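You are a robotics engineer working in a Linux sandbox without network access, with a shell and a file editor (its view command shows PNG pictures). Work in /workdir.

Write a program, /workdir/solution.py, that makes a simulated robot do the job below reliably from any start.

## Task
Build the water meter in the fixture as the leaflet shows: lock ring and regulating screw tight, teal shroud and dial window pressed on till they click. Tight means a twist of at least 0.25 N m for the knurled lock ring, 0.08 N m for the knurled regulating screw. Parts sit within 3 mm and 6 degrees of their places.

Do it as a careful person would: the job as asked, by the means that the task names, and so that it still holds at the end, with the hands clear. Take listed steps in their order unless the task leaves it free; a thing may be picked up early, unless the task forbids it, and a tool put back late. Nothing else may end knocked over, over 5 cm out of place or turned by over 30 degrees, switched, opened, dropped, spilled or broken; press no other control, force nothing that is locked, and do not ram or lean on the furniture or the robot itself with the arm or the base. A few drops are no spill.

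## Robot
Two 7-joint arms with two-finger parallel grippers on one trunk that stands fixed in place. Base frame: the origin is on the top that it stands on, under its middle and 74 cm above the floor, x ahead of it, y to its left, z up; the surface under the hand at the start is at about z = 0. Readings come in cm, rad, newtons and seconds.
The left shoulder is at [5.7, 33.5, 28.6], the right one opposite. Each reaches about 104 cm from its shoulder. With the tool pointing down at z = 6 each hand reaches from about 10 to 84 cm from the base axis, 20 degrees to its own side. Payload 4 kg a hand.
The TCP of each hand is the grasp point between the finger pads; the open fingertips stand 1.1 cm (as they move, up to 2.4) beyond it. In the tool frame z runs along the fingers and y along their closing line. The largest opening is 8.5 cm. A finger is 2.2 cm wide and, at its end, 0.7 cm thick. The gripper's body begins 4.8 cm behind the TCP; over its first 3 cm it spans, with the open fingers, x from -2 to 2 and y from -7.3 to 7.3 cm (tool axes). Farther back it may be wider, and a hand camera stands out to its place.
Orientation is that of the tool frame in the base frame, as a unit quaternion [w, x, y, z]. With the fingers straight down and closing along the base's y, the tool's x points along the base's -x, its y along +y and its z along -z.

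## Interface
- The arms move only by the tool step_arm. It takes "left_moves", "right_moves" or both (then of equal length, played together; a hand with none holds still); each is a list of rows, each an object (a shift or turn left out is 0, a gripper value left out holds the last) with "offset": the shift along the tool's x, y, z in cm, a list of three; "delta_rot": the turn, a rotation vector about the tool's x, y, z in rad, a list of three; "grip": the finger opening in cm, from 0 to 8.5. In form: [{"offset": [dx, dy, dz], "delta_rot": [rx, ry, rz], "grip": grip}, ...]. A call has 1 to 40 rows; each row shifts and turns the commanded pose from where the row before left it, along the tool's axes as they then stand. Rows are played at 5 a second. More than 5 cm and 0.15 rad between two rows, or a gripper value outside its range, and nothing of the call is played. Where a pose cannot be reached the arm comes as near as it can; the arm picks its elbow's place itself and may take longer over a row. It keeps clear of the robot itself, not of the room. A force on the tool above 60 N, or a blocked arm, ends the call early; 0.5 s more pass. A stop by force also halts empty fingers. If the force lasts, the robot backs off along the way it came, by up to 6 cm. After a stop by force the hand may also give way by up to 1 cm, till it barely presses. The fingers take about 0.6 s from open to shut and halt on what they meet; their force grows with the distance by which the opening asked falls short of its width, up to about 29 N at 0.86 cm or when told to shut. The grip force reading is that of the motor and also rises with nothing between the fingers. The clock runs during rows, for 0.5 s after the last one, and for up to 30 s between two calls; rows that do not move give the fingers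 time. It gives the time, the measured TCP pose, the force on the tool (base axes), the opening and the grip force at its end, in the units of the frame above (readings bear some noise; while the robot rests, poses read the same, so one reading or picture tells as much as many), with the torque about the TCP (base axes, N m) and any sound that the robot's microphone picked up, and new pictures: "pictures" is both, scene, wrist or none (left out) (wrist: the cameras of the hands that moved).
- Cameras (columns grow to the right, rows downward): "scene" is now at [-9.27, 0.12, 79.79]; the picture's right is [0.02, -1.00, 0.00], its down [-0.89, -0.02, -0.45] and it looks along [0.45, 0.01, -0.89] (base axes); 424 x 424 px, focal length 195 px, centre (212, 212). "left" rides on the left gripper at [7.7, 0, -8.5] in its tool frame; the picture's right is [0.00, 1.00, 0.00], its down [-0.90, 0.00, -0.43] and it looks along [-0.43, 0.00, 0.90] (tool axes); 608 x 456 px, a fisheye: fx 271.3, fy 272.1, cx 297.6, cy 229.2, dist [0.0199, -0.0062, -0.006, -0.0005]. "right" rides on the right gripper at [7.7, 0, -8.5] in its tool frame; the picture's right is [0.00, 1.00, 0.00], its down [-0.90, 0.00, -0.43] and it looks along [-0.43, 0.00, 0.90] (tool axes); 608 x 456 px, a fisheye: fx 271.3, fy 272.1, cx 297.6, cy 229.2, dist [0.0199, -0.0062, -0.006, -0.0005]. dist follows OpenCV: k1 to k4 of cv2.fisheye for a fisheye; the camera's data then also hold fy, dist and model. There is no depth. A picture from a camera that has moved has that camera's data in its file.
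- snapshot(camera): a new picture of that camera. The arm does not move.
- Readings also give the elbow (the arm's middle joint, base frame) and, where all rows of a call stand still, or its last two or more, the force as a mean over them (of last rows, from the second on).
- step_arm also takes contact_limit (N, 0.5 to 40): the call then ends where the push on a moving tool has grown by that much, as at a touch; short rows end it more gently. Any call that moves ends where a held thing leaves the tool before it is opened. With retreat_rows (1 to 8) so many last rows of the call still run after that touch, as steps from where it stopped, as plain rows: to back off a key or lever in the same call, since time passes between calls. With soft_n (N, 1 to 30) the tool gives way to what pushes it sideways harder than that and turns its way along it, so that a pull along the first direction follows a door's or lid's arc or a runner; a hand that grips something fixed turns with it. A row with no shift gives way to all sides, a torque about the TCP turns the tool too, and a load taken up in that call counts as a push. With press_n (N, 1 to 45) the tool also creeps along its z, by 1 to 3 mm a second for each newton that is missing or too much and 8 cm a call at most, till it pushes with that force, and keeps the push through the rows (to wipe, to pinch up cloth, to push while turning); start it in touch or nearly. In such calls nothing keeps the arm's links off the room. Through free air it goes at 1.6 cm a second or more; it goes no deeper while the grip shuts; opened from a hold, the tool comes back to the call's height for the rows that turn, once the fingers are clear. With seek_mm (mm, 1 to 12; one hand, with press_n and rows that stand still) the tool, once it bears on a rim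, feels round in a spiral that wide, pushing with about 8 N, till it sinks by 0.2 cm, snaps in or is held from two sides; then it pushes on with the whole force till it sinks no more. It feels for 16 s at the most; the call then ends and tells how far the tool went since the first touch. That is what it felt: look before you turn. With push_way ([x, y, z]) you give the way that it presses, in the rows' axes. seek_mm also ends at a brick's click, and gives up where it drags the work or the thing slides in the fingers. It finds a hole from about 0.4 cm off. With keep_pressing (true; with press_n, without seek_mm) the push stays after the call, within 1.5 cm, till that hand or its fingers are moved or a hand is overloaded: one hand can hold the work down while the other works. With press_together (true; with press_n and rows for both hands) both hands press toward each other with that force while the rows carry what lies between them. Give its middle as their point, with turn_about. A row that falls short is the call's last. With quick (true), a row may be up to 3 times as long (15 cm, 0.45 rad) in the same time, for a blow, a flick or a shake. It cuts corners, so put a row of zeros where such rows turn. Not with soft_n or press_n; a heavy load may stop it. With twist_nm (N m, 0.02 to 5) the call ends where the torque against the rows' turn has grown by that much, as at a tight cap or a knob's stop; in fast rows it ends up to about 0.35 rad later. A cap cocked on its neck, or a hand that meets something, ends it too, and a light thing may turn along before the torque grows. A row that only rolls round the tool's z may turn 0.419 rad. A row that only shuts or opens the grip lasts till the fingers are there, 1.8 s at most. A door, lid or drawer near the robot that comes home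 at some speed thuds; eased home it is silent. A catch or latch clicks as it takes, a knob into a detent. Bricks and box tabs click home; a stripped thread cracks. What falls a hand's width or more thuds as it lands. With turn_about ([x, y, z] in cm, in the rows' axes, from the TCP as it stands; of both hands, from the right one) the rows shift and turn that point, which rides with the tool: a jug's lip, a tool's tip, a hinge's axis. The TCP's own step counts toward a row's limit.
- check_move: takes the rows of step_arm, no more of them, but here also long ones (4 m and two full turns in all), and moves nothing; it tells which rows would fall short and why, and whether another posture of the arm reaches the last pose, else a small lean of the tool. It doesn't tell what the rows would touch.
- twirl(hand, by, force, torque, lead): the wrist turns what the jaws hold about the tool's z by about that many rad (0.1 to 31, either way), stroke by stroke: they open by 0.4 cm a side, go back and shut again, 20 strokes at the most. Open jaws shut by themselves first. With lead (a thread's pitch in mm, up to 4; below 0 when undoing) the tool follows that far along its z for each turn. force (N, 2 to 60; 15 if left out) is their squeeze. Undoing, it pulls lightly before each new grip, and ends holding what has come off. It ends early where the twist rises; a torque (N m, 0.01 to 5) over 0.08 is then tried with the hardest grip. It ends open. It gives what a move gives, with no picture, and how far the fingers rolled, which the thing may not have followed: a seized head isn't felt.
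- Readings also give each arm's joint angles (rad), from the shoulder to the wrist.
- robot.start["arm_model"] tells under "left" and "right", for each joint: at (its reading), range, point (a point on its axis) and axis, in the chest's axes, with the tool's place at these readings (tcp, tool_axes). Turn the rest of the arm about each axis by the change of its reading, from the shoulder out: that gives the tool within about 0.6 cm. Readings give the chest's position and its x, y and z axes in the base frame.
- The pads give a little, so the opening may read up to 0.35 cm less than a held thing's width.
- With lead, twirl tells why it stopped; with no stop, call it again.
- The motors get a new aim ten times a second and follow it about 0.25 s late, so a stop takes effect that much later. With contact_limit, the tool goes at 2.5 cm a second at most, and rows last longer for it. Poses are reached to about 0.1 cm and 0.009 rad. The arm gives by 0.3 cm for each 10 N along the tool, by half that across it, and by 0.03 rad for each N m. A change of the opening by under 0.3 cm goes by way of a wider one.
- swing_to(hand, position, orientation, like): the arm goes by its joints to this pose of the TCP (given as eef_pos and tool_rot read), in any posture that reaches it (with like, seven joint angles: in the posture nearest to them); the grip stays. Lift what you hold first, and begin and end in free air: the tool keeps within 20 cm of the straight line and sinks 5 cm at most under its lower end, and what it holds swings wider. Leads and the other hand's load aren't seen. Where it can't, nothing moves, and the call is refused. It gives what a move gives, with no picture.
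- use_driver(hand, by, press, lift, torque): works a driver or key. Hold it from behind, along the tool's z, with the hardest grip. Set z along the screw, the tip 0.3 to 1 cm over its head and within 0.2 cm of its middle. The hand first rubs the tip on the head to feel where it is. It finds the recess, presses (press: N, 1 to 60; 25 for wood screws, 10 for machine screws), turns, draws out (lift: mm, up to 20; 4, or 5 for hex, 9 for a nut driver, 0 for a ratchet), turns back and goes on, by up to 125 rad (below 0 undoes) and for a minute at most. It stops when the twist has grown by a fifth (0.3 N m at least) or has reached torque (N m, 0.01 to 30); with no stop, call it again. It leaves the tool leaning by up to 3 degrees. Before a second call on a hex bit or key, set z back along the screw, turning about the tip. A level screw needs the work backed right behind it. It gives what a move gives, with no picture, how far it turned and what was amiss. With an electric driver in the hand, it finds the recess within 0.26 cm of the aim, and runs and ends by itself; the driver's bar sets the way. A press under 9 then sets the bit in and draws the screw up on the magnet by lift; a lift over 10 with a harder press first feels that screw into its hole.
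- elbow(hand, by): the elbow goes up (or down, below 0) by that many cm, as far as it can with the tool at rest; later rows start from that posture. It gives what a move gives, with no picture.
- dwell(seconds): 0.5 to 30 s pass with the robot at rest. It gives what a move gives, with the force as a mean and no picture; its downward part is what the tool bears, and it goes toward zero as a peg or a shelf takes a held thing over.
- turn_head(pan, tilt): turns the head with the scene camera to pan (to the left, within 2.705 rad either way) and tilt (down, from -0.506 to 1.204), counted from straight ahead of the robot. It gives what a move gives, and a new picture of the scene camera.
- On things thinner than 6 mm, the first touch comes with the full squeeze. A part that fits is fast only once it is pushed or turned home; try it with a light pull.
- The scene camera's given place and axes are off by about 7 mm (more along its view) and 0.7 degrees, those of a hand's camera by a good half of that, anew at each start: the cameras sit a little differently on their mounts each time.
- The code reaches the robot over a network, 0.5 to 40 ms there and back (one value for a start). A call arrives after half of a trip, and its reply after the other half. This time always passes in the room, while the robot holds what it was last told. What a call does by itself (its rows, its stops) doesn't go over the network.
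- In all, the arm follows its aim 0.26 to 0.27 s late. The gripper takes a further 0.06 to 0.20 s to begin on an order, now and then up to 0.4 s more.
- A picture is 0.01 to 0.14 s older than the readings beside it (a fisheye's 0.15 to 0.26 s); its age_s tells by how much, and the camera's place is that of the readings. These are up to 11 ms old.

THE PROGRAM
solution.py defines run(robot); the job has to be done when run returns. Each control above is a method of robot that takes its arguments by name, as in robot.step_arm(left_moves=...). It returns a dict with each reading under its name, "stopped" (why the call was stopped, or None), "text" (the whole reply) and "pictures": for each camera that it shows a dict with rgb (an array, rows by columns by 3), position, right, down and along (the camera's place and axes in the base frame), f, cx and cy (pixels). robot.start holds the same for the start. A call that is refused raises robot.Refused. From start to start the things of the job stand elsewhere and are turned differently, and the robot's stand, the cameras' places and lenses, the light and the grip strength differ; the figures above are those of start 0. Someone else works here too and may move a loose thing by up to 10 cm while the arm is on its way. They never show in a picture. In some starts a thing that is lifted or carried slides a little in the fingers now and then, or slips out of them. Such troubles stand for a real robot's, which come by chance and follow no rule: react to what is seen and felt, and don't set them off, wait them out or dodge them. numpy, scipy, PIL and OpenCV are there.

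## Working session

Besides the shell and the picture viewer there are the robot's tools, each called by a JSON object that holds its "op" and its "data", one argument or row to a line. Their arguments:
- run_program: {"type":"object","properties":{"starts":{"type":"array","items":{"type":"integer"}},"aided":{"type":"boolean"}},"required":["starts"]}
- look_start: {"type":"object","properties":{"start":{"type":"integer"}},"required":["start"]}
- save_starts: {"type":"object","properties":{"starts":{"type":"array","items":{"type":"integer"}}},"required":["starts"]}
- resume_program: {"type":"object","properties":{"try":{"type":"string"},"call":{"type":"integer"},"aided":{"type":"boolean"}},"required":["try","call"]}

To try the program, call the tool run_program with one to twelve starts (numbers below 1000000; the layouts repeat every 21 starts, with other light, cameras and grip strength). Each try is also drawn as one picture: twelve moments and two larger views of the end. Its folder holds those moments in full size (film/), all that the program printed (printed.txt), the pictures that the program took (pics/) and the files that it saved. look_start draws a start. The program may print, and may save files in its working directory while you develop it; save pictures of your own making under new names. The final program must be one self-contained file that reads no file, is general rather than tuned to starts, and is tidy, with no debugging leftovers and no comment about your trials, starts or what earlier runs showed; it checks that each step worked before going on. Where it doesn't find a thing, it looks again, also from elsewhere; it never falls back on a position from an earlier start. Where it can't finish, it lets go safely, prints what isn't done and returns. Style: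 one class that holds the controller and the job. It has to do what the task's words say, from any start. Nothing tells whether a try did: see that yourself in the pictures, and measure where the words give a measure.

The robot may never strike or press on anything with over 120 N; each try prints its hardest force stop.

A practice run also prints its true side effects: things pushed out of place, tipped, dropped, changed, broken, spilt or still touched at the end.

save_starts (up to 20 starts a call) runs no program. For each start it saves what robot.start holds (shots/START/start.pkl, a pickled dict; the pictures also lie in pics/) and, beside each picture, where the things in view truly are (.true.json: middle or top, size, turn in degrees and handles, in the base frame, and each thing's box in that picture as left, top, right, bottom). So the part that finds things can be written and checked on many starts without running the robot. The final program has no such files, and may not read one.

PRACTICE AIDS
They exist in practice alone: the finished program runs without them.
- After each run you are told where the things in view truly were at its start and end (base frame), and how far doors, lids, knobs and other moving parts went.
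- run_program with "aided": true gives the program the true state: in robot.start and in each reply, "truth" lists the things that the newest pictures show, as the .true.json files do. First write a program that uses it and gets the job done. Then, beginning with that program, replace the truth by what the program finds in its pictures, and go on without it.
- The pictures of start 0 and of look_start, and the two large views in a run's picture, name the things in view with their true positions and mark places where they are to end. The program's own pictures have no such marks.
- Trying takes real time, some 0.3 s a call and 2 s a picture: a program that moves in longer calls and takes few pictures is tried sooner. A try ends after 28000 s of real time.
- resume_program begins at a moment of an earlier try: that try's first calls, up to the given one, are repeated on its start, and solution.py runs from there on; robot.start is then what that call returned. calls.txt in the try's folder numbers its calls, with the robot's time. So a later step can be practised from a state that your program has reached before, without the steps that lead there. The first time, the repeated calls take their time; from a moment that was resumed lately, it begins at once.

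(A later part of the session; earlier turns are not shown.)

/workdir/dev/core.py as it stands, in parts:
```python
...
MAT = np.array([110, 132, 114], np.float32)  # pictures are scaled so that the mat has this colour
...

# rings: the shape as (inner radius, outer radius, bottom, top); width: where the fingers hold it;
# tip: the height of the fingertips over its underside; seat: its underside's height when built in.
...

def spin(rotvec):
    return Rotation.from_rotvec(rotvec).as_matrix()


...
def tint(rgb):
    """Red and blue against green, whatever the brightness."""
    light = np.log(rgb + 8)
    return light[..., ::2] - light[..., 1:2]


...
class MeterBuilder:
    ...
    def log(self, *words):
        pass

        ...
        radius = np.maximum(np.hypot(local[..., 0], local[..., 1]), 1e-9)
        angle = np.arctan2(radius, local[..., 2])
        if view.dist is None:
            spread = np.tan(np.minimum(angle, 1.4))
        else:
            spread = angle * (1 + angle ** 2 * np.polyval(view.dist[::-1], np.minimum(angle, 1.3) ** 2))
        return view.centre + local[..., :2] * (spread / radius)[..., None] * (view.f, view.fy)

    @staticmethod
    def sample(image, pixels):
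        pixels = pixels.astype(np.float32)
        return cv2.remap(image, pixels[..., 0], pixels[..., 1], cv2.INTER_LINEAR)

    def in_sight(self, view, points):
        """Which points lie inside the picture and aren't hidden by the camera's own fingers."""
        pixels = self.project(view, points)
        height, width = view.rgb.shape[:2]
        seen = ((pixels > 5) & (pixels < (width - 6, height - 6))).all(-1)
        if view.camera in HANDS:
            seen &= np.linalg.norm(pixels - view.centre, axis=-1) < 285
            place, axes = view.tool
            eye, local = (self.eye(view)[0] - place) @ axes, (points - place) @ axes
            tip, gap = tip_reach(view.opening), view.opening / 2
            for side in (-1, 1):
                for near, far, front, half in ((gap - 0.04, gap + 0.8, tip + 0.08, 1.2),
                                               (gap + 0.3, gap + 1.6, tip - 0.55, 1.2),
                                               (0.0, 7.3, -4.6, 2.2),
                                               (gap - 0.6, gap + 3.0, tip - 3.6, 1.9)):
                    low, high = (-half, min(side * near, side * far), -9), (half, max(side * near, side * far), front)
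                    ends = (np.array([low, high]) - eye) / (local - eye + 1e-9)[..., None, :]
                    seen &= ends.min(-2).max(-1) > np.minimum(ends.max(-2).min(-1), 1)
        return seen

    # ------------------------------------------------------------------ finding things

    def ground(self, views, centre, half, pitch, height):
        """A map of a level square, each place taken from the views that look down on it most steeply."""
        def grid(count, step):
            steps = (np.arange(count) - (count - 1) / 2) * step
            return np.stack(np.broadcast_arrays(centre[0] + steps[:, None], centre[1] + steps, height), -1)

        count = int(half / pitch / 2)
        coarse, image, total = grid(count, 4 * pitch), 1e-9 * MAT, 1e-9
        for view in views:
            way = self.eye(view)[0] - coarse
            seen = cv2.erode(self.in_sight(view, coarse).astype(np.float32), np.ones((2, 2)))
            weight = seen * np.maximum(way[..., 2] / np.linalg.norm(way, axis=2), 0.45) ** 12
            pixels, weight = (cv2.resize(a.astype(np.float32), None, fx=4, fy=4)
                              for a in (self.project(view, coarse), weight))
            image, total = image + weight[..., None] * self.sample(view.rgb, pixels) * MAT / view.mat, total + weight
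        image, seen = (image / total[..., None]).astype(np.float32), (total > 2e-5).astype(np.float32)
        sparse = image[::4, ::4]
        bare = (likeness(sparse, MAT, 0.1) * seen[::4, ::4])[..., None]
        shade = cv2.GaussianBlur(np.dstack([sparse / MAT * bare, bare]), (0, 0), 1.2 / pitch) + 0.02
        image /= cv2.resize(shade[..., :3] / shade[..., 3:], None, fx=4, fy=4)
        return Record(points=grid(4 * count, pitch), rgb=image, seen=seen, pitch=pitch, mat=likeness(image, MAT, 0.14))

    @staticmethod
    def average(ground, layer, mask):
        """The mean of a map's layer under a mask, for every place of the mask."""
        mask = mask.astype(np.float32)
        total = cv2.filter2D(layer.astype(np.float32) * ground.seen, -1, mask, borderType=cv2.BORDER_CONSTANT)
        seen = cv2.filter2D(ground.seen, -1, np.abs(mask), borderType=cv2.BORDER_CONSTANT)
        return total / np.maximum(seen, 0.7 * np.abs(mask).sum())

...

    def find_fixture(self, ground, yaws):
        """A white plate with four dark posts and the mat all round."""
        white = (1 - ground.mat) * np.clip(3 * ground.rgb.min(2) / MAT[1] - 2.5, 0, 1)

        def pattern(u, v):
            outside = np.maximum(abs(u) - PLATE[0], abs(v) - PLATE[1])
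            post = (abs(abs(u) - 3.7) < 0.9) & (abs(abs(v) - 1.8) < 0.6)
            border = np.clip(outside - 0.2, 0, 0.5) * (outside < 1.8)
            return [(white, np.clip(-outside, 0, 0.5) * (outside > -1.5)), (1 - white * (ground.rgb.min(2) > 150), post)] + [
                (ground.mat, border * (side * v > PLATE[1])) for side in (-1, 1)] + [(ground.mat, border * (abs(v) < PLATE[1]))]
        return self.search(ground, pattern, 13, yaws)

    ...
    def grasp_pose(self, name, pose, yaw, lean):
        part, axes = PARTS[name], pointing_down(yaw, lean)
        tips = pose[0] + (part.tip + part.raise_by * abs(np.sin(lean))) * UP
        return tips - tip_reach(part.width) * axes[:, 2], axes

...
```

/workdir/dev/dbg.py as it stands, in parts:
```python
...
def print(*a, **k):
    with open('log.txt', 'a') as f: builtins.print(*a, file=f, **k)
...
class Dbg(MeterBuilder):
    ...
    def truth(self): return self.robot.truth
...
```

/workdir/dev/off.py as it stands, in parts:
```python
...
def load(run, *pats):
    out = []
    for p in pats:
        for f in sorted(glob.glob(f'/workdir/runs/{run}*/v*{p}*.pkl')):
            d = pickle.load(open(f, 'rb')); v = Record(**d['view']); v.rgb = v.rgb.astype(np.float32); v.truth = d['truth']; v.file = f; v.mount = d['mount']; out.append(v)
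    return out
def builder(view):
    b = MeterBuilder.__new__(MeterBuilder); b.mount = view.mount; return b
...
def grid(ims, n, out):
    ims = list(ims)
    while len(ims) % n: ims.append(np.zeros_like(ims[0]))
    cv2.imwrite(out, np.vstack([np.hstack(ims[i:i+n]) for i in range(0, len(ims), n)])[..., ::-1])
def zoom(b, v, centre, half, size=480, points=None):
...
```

View /tmp/a.png

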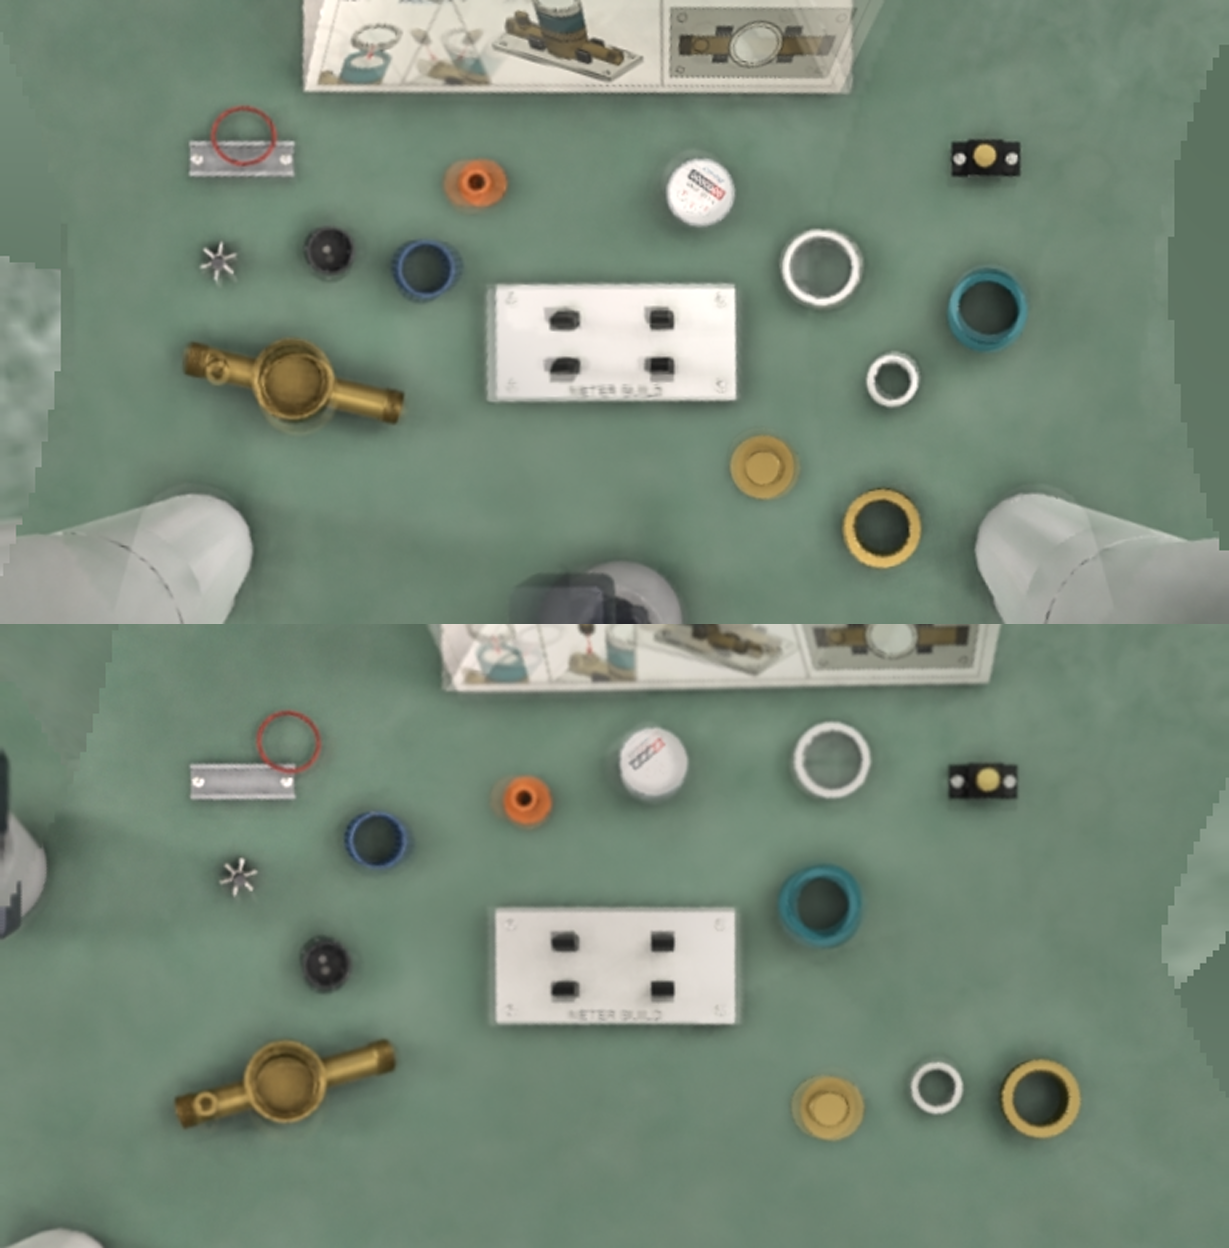

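```bash
cd /workdir; cat > dev/st1.py <<'EOF'
import sys, os; sys.path.insert(0,'/workdir/dev')
from off import *
runs = sorted(os.path.basename(r) for r in glob.glob('/workdir/runs/02[45]_*'))
FACE = dict(body=(3.6, 2.72, 3.0), strainer=(1.8, 1.95, 2.2), chamber=(1.8, 0.5, 1.85), impeller=(1.6, 0.3, 1.4), cover=(0.6, 1.1, 1.8), seal=(0.9, 2.35, 2.55), plate=(0.3, 0, 2.5), shield=(1.0, 1.55, 1.95), lock=(2.1, 2.3, 2.9), register=(3.2, 0, 2.4), shroud=(2.8, 2.4, 2.9), window=(1.3, 2.45, 2.85), screw=(2.6, 0, 0.75))
out = {k: [] for k in FACE}
for run in runs:
    sv = load(run, 'survey'); b = builder(sv[-1]); T = sv[-1].truth
    for k, (z, r0, r1) in FACE.items():
        for vs in (sv, load(run, k + '_above')):
            if not vs: continue
            t = vs[-1].truth[k]
            if k == 'seal':
                if t['tilt'] > 3: continue
                z = 1.0
            g = b.ground(vs, t['centre'], 10, 0.125, z)
            r = np.linalg.norm(g.points[..., :2] - t['centre'][:2], axis=2)
            m = (r >= r0) & (r <= r1) & (g.seen > 0)
            if m.sum() < 10: continue
            px = g.rgb[m]
            out[k].append(np.r_[np.median(tint(px), 0), np.median(np.log(px.max(1) / 132)), np.std(tint(px), 0), np.std(np.log(px.max(1) / 132)), np.median(px, 0)])
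np.set_printoptions(precision=2)
for k, a in out.items():
    a = np.array(a); print(f'{k:9s}', len(a), 'min', a[:, :3].min(0), 'max', a[:, :3].max(0), 'px sd', a[:, 3:6].mean(0), 'rgb', np.median(a[:, 6:], 0).round())
EOF
python3 dev/st1.py; python3 - <<'EOF'
import sys; sys.path.insert(0,'/workdir/dev')
from off import *
ims = []
for run in ('025_start23', '025_start37', '024_start40', '025_start33'):
    for v in load(run, 'seal_', 'impeller_above'):
        b = builder(v); k = 'seal' if 'seal' in v.file else 'impeller'; t = v.truth[k]
        ims.append(zoom(b, v, np.array(t['centre']), 90 if k == 'seal' else 45, 400))
        if k == 'seal': print(run, t)
grid(ims, 3, '/tmp/a.png')
EOF
```

```text
body      22 min [ 0.09 -0.47  0.09] max [ 0.16 -0.41  0.42] px sd [0.04 0.07 0.16] rgb [176. 154. 100.]
strainer  22 min [-0.24  0.11 -0.13] max [-0.17  0.29  0.11] px sd [0.02 0.05 0.14] rgb [ 89. 110. 131.]
chamber   22 min [-0.01 -0.03 -1.36] max [ 0.02  0.   -0.8 ] px sd [0.03 0.02 0.49] rgb [52. 51. 50.]
impeller  22 min [-0.04 -0.09 -0.24] max [ 0.01 -0.06 -0.02] px sd [0.06 0.04 0.3 ] rgb [107. 114. 105.]
cover     22 min [ 0.43 -0.72  0.29] max [ 0.69 -0.44  0.54] px sd [0.05 0.06 0.06] rgb [210. 116.  68.]
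seal      4 min [ 0.48 -0.1   0.09] max [ 0.73 -0.09  0.2 ] px sd [0.08 0.03 0.08] rgb [152.  81.  73.]
plate     22 min [ 0.15 -0.52 -0.09] max [ 0.19 -0.47  0.36] px sd [0.02 0.05 0.14] rgb [160. 137.  80.]
shield    22 min [-0.01 -0.06  0.23] max [ 0.03 -0.    0.61] px sd [0.01 0.01 0.09] rgb [213. 211. 202.]
lock      21 min [ 0.08 -0.51  0.06] max [ 0.17 -0.41  0.43] px sd [0.02 0.03 0.09] rgb [174. 150.  91.]
register  22 min [-0.01 -0.04  0.48] max [0.03 0.01 0.74] px sd [0.07 0.01 0.15] rgb [239. 233. 229.]
shroud    22 min [-0.8   0.01 -0.02] max [-0.39  0.07  0.17] px sd [0.07 0.01 0.07] rgb [ 83. 139. 143.]
window    22 min [-0.02 -0.05  0.39] max [ 0.03 -0.01  0.68] px sd [0.01 0.01 0.05] rgb [227. 228. 219.]
screw     22 min [ 0.02 -0.53  0.07] max [ 0.16 -0.41  0.42] px sd [0.01 0.03 0.03] rgb [194. 170. 103.]
025_start23 {'name': 'red seal ring', 'centre': [38.8, 28.9, 0.8], 'size': [5.2, 5.2, 0.3], 'yaw': -90.0, 'tilt': 16, 'foot_top_z': [0.0, 1.7]}
025_start23 {'name': 'red seal ring', 'centre': [38.8, 28.9, 0.8], 'size': [5.2, 5.2, 0.3], 'yaw': -90.0, 'tilt': 16, 'foot_top_z': [0.0, 1.7]}
025_start37 {'name': 'red seal ring', 'centre': [24.7, 10.2, 0.6], 'size': [5.2, 5.2, 0.3], 'yaw': -14.0, 'tilt': 10, 'foot_top_z': [-0.1, 1.2]}
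025_start37 {'name': 'red seal ring', 'centre': [24.7, 10.2, 0.6], 'size': [5.2, 5.2, 0.3], 'yaw': -14.0, 'tilt': 10, 'foot_top_z': [-0.1, 1.2]}
024_start40 {'name': 'red seal ring', 'centre': [25.1, 5.2, 0.6], 'size': [5.2, 5.2, 0.3], 'yaw': 31.0, 'tilt': 10, 'foot_top_z': [-0.2, 1.3]}
024_start40 {'name': 'red seal ring', 'centre': [25.1, 5.2, 0.6], 'size': [5.2, 5.2, 0.3], 'yaw': 31.0, 'tilt': 10, 'foot_top_z': [-0.2, 1.3]}
025_start33 {'name': 'red seal ring', 'centre': [42.8, 38.2, 0.6], 'size': [5.2, 5.2, 0.3], 'yaw': -110.0, 'tilt': 11, 'foot_top_z': [-0.1, 1.4]}
025_start33 {'name': 'red seal ring', 'centre': [42.8, 38.2, 0.6], 'size': [5.2, 5.2, 0.3], 'yaw': -110.0, 'tilt': 11, 'foot_top_z': [-0.1, 1.4]}
```

View /tmp/a.png

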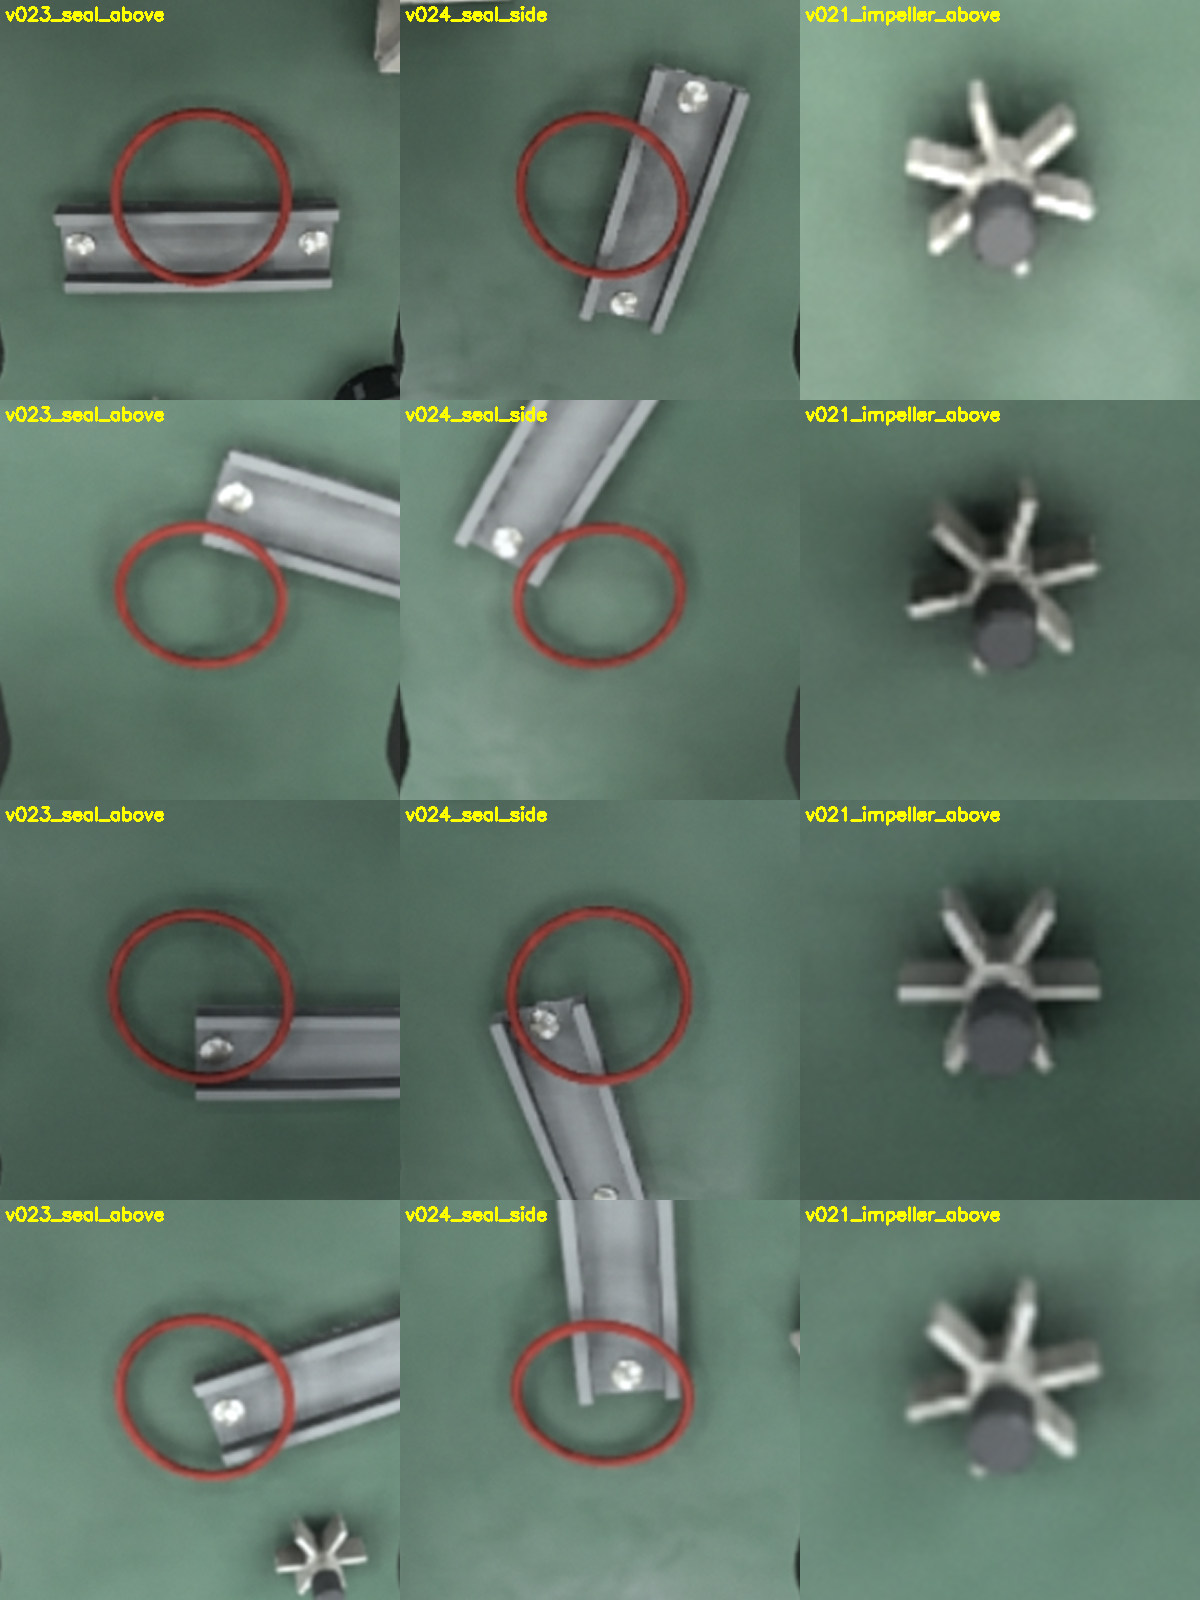

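```bash
cd /workdir; python3 - <<'EOF'
s = open('dev/core.py').read()
a, b = s.index("# rings: the shape as"), s.index("def spin(")
s = s[:a] + '''# Red and blue against green, on a log scale.
TINTS = {"mat": (-0.17, -0.14), "plain": (0, -0.02), "brass": (0.13, -0.45), "orange": (0.48, -0.52),
         "red": (0.36, -0.08), "blue": (-0.19, 0.14), "teal": (-0.45, 0.0)}


def part(colour, rings, width, tip, entry, seat):
    """rings: the shape as (inner radius, outer radius, bottom, top), from below upward;
    width, tip: where the fingers hold it, and how high their tips then stand over its underside;
    entry, seat: the heights of its underside where it first may meet the meter, and when built in."""
    return Record(colour=colour, rings=rings, width=width, tip=tip, entry=entry, seat=seat,
                  radius=max(ring[1] for ring in rings), height=rings[-1][3])


PARTS = {
    "body": part("brass", [(2.75, 3.03, 0, 3.6)], 6.05, 1.9, 3.25, 1.0),
    "strainer": part("blue", [(1.98, 2.2, 0, 1.8)], 4.4, 1.45, 3.4, 1.5),
    "chamber": part("black", [(1.62, 1.9, 0, 1.8)], 3.8, 1.45, 3.3, 1.5),
    "impeller": part("plain", [(0, 1.5, 0.3, 1.3), (0, 0.5, 2.0, 2.8)], 1.0, 1.8, 3.3, 1.8),
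    "cover": part("orange", [(0.65, 1.9, 0.3, 0.6), (0.65, 1.0, 0.6, 1.45)], 2.0, 0.75, 4.6, 3.0),
    "seal": part("red", [(2.3, 2.6, 0.1, 0.2)], 5.2, -0.15, 4.6, 3.4),
    "plate": part("brass", [(0, 2.6, 0, 0.3), (0, 1.35, 0.3, 1.3)], 2.7, 0.55, 4.6, 3.7),
    "shield": part("white", [(1.46, 2.05, 0, 1.0)], 4.1, 0.55, 5.0, 4.0),
    "lock": part("brass", [(2.2, 3.0, 0.7, 2.1)], 6.0, 1.0, 5.0, 4.47),
    "register": part("white", [(0, 2.53, 0.9, 3.2)], 5.1, 1.8, 6.1, 5.2),
    "shroud": part("teal", [(2.34, 3.0, 0, 2.8)], 6.0, 1.2, 8.4, 6.1),
    "window": part("white", [(2.38, 2.92, 0.3, 1.3)], 5.8, 0.45, 8.9, 8.53),
    "screw": part("brass", [(0, 0.85, 0.5, 1.7)], 1.7, 0.8, 4.3, 4.15),
}
RESTS = {"seal": 0.5, "screw": 0.9}  # these two are laid out on stands


''' + s[b:]
s = s.replace("part.tip + part.raise_by * abs", "part.tip + 0.6 * abs")
s = s.replace('''    def find_fixture(self, ground, yaws):''', '''    @staticmethod
    def coloured(ground, colour):
        """How surely each place of a map has a colour."""
        shade, light = tint(ground.rgb), ground.rgb.max(2) / MAT[1]
        odds = {name: np.exp(-50 * ((shade - np.float32(each)) ** 2).sum(2).clip(0, 1.2)) for name, each in TINTS.items()}
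        share = odds.get(colour, odds["plain"]) / sum(odds.values())
        if colour == "black":
            return share * np.clip(2.5 - 3 * light, 0, 1)
        return share * np.clip(3 * light - 2.4, 0, 1) if colour == "white" else share

    def round_score(self, ground, name):
        """How well each place of a map suits the middle of a part's widest face."""
        part = PARTS[name]
        inner, outer = max(part.rings, key=lambda ring: ring[1])[:2]
        steps = np.arange(-int((outer + 1) / ground.pitch), int((outer + 1) / ground.pitch) + 1) * ground.pitch
        radius, angle = np.hypot(steps[:, None], steps), np.arctan2(steps, steps[:, None])
        light = cv2.GaussianBlur(np.log(ground.rgb + 8), (0, 0), 0.8)
        dx, dy = (np.gradient(light, ground.pitch, axis=axis) for axis in (0, 1))
        strength = (dx ** 2 + dy ** 2).sum(2) + 0.15
        ways = (dx ** 2 - dy ** 2).sum(2) / strength, 2 * (dx * dy).sum(2) / strength
        colour = self.coloured(ground, part.colour)

        def within(layer, low, high):
            return self.average(ground, layer, (radius >= low) & (radius < high))

        def circling(low, high):
            """1 where the edges in this band run round the middle, -1 where they are spokes."""
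            band = (radius >= low) & (radius < high)
            return sum(self.average(ground, way, band * turn(2 * angle)) for way, turn in zip(ways, (np.cos, np.sin))) * 2 / np.pi

        if name == "impeller":
            terms = [-1.5 * circling(0.7, 1.4), 1.5 * within(colour, 0, 1.2), within(1 - colour, 1.9, 2.4)]
        elif name == "seal":
            terms = [2 * within(colour, 2.2, 2.7), within(1 - colour, 0, 1.8), within(1 - colour, 3.0, 3.5)]
        else:
            hollow = inner > 1.4 and name not in ("body", "chamber")
            terms = [circling(outer - 0.12, outer + 0.12), within(colour, inner * hollow, outer - 0.05),
                     1.6 * within(1 - colour, outer + 0.3, outer + 0.9)]
            terms += [1.5 * within(1 - colour, 0, inner - 0.3), 1.3 * circling(inner - 0.12, inner + 0.12)] if hollow else []
        return np.prod(np.clip(terms, 0, 1), axis=0)

    def find_fixture(self, ground, yaws):''')
open('dev/core.py','w').write(s)
EOF
cat > dev/st2.py <<'EOF'
import sys, os, time; sys.path.insert(0,'/workdir/dev')
from off import *
runs = sorted(os.path.basename(r) for r in glob.glob('/workdir/runs/02[45]_*'))
names = sys.argv[2:] or list(PARTS); mode = sys.argv[1]
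res = {k: [] for k in names}
for run in runs:
    sv = load(run, 'survey'); b = builder(sv[-1]); F = pickle.load(open(sv[-1].file, 'rb'))['fixture']
    for k in names:
        part = PARTS[k]; z = max(part.rings, key=lambda r: r[1])[3] + RESTS.get(k, 0)
        vs = sv if mode == 'survey' else load(run, k + '_above')
        if not vs: continue
        T = vs[-1].truth; t = T[k]
        g = b.ground(vs, F[0], 48, 0.15, z) if mode == 'survey' else b.ground(vs, t['centre'], 16, 0.125, z)
        s = b.round_score(g, k)
        r = np.linalg.norm(g.points[..., :2] - t['centre'][:2], axis=2)
        i = np.unravel_index((s * (r < 1.5)).argmax(), s.shape); j = np.unravel_index((s * (r > 2.5)).argmax(), s.shape)
        near = min(T, key=lambda n: np.linalg.norm(np.array(T[n]['centre'][:2]) - g.points[j][:2])); dn = np.linalg.norm(np.array(T[near]['centre'][:2]) - g.points[j][:2])
        res[k].append((s[i], r[i], s[j], near if dn < 3 else str(np.round(((g.points[j] - F[0]) @ F[1])[:2]).astype(int))))
for k, a in res.items():
    print(f'{k:9s} true', np.sort([x[0] for x in a])[[0, 1, len(a) // 2, -1]].round(2), 'err', max(x[1] for x in a).round(2), 'false', [(round(float(x[2]), 2), x[3]) for x in sorted(a, key=lambda x: -x[2])[:4]], 'worst ratio', round(max(x[2] / x[0] for x in a), 2))
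EOF
(time python3 dev/st2.py hover) 2>&1 | head -20 & (time python3 dev/st2.py survey) > /tmp/s.txt 2>&1; wait; cat /tmp/s.txt
```

```text
body      true [0.64 0.64 0.67 0.71] err 0.09 false [(0.18, 'body'), (0.15, 'body'), (0.15, '[-26 -15]'), (0.15, 'body')] worst ratio 0.27
strainer  true [0.75 0.75 0.78 0.82] err 0.09 false [(0.05, '[-10  31]'), (0.05, '[ 3 30]'), (0.04, 'chamber'), (0.03, 'chamber')] worst ratio 0.07
chamber   true [0.51 0.54 0.59 0.62] err 0.44 false [(0.18, 'strainer'), (0.16, 'strainer'), (0.14, 'strainer'), (0.11, 'strainer')] worst ratio 0.33
impeller  true [0.44 0.49 0.53 0.62] err 0.32 false [(0.34, 'chamber'), (0.27, 'chamber'), (0.27, 'seal'), (0.27, 'chamber')] worst ratio 0.61
cover     true [0.89 0.9  0.91 0.92] err 0.09 false [(0.05, 'body'), (0.04, '[-27  -5]'), (0.01, 'cover'), (0.0, 'cover')] worst ratio 0.06
seal      true [1. 1. 1. 1.] err 0.32 false [(0.24, '[-29  11]'), (0.23, '[-29  11]'), (0.23, 'cover'), (0.22, '[-34  12]')] worst ratio 0.24
plate     true [0.85 0.86 0.87 0.91] err 0.09 false [(0.33, 'lock'), (0.33, 'lock'), (0.23, 'lock'), (0.2, 'lock')] worst ratio 0.38
shield    true [0.75 0.77 0.81 0.88] err 0.09 false [(0.1, 'window'), (0.05, 'lock'), (0.04, 'register'), (0.03, 'register')] worst ratio 0.13
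lock      true [0.5  0.52 0.89 0.91] err 0.2 false [(0.05, 'plate'), (0.04, 'lock'), (0.03, 'lock'), (0.02, 'lock')] worst ratio 0.09
register  true [0.75 0.76 0.77 0.82] err 0.2 false [(0.74, 'window'), (0.68, 'window'), (0.62, 'window'), (0.59, 'window')] worst ratio 0.94
shroud    true [0.6  0.62 0.67 0.9 ] err 0.71 false [(0.02, 'shroud'), (0.02, 'shroud'), (0.02, 'shroud'), (0.01, 'shroud')] worst ratio 0.03
window    true [0.77 0.77 0.86 0.89] err 0.09 false [(0.14, 'register'), (0.13, 'register'), (0.12, 'register'), (0.08, 'register')] worst ratio 0.17
screw     true [0.89 0.89 0.9  0.96] err 0.2 false [(0.4, '[23 24]'), (0.27, '[34  3]'), (0.26, 'lock'), (0.22, 'lock')] worst ratio 0.43

real	0m12.213s
user	0m11.805s
sys	0m0.146s
body      true [0.69 0.7  0.75 0.87] err 0.12 false [(0.55, 'lock'), (0.49, 'lock'), (0.48, 'lock'), (0.47, 'lock')] worst ratio 0.78
strainer  true [0.63 0.64 0.69 0.72] err 0.36 false [(0.32, '[ -6 -43]'), (0.3, '[ -5 -43]'), (0.25, '[ -5 -43]'), (0.12, '[ 9 34]')] worst ratio 0.44
chamber   true [0.47 0.47 0.56 0.62] err 0.49 false [(0.51, '[ -5 -43]'), (0.5, '[-23  46]'), (0.47, '[ -6 -43]'), (0.41, '[-37  46]')] worst ratio 0.9
impeller  true [0.35 0.57 0.65 0.71] err 0.23 false [(0.29, '[-39  40]'), (0.28, '[-32  45]'), (0.27, 'screw'), (0.26, 'window')] worst ratio 0.85
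cover     true [0.77 0.84 0.89 0.91] err 0.18 false [(0.03, 'body'), (0.02, 'body'), (0.02, '[-29 -17]'), (0.01, 'body')] worst ratio 0.03
seal      true [1. 1. 1. 1.] err 0.21 false [(0.51, '[-24  36]'), (0.36, '[-10  42]'), (0.34, '[-39  45]'), (0.26, '[ 1 37]')] worst ratio 0.51
plate     true [0.79 0.8  0.84 0.86] err 0.14 false [(0.58, '[ 3 40]'), (0.5, '[-2 36]'), (0.5, '[ 3 37]'), (0.47, 'body')] worst ratio 0.68
shield    true [0.78 0.78 0.81 0.85] err 0.14 false [(0.14, '[ 2 43]'), (0.14, 'window'), (0.13, 'window'), (0.13, 'window')] worst ratio 0.17
lock      true [0.91 0.91 0.92 0.95] err 0.2 false [(0.07, '[-11  41]'), (0.05, '[-9 38]'), (0.05, '[-5 40]'), (0.04, '[ 3 35]')] worst ratio 0.07
register  true [0.78 0.79 0.81 0.83] err 0.18 false [(0.6, 'window'), (0.31, 'window'), (0.31, 'window'), (0.3, 'seal')] worst ratio 0.76
shroud    true [0.73 0.79 0.83 0.86] err 0.16 false [(0.02, '[26 34]'), (0.01, '[ 9 41]'), (0.01, 'strainer'), (0.01, 'strainer')] worst ratio 0.03
window    true [0.44 0.8  0.83 0.85] err 0.12 false [(0.13, 'seal'), (0.12, '[26 38]'), (0.11, '[26 35]'), (0.1, '[19 34]')] worst ratio 0.19
screw     true [0.95 0.98 0.99 1.  ] err 0.19 false [(0.55, '[-16 -18]'), (0.54, '[-6 33]'), (0.51, '[-28 -16]'), (0.49, '[-33  -1]')] worst ratio 0.57

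real	2m8.247s
user	2m10.126s
sys	0m1.331s
```

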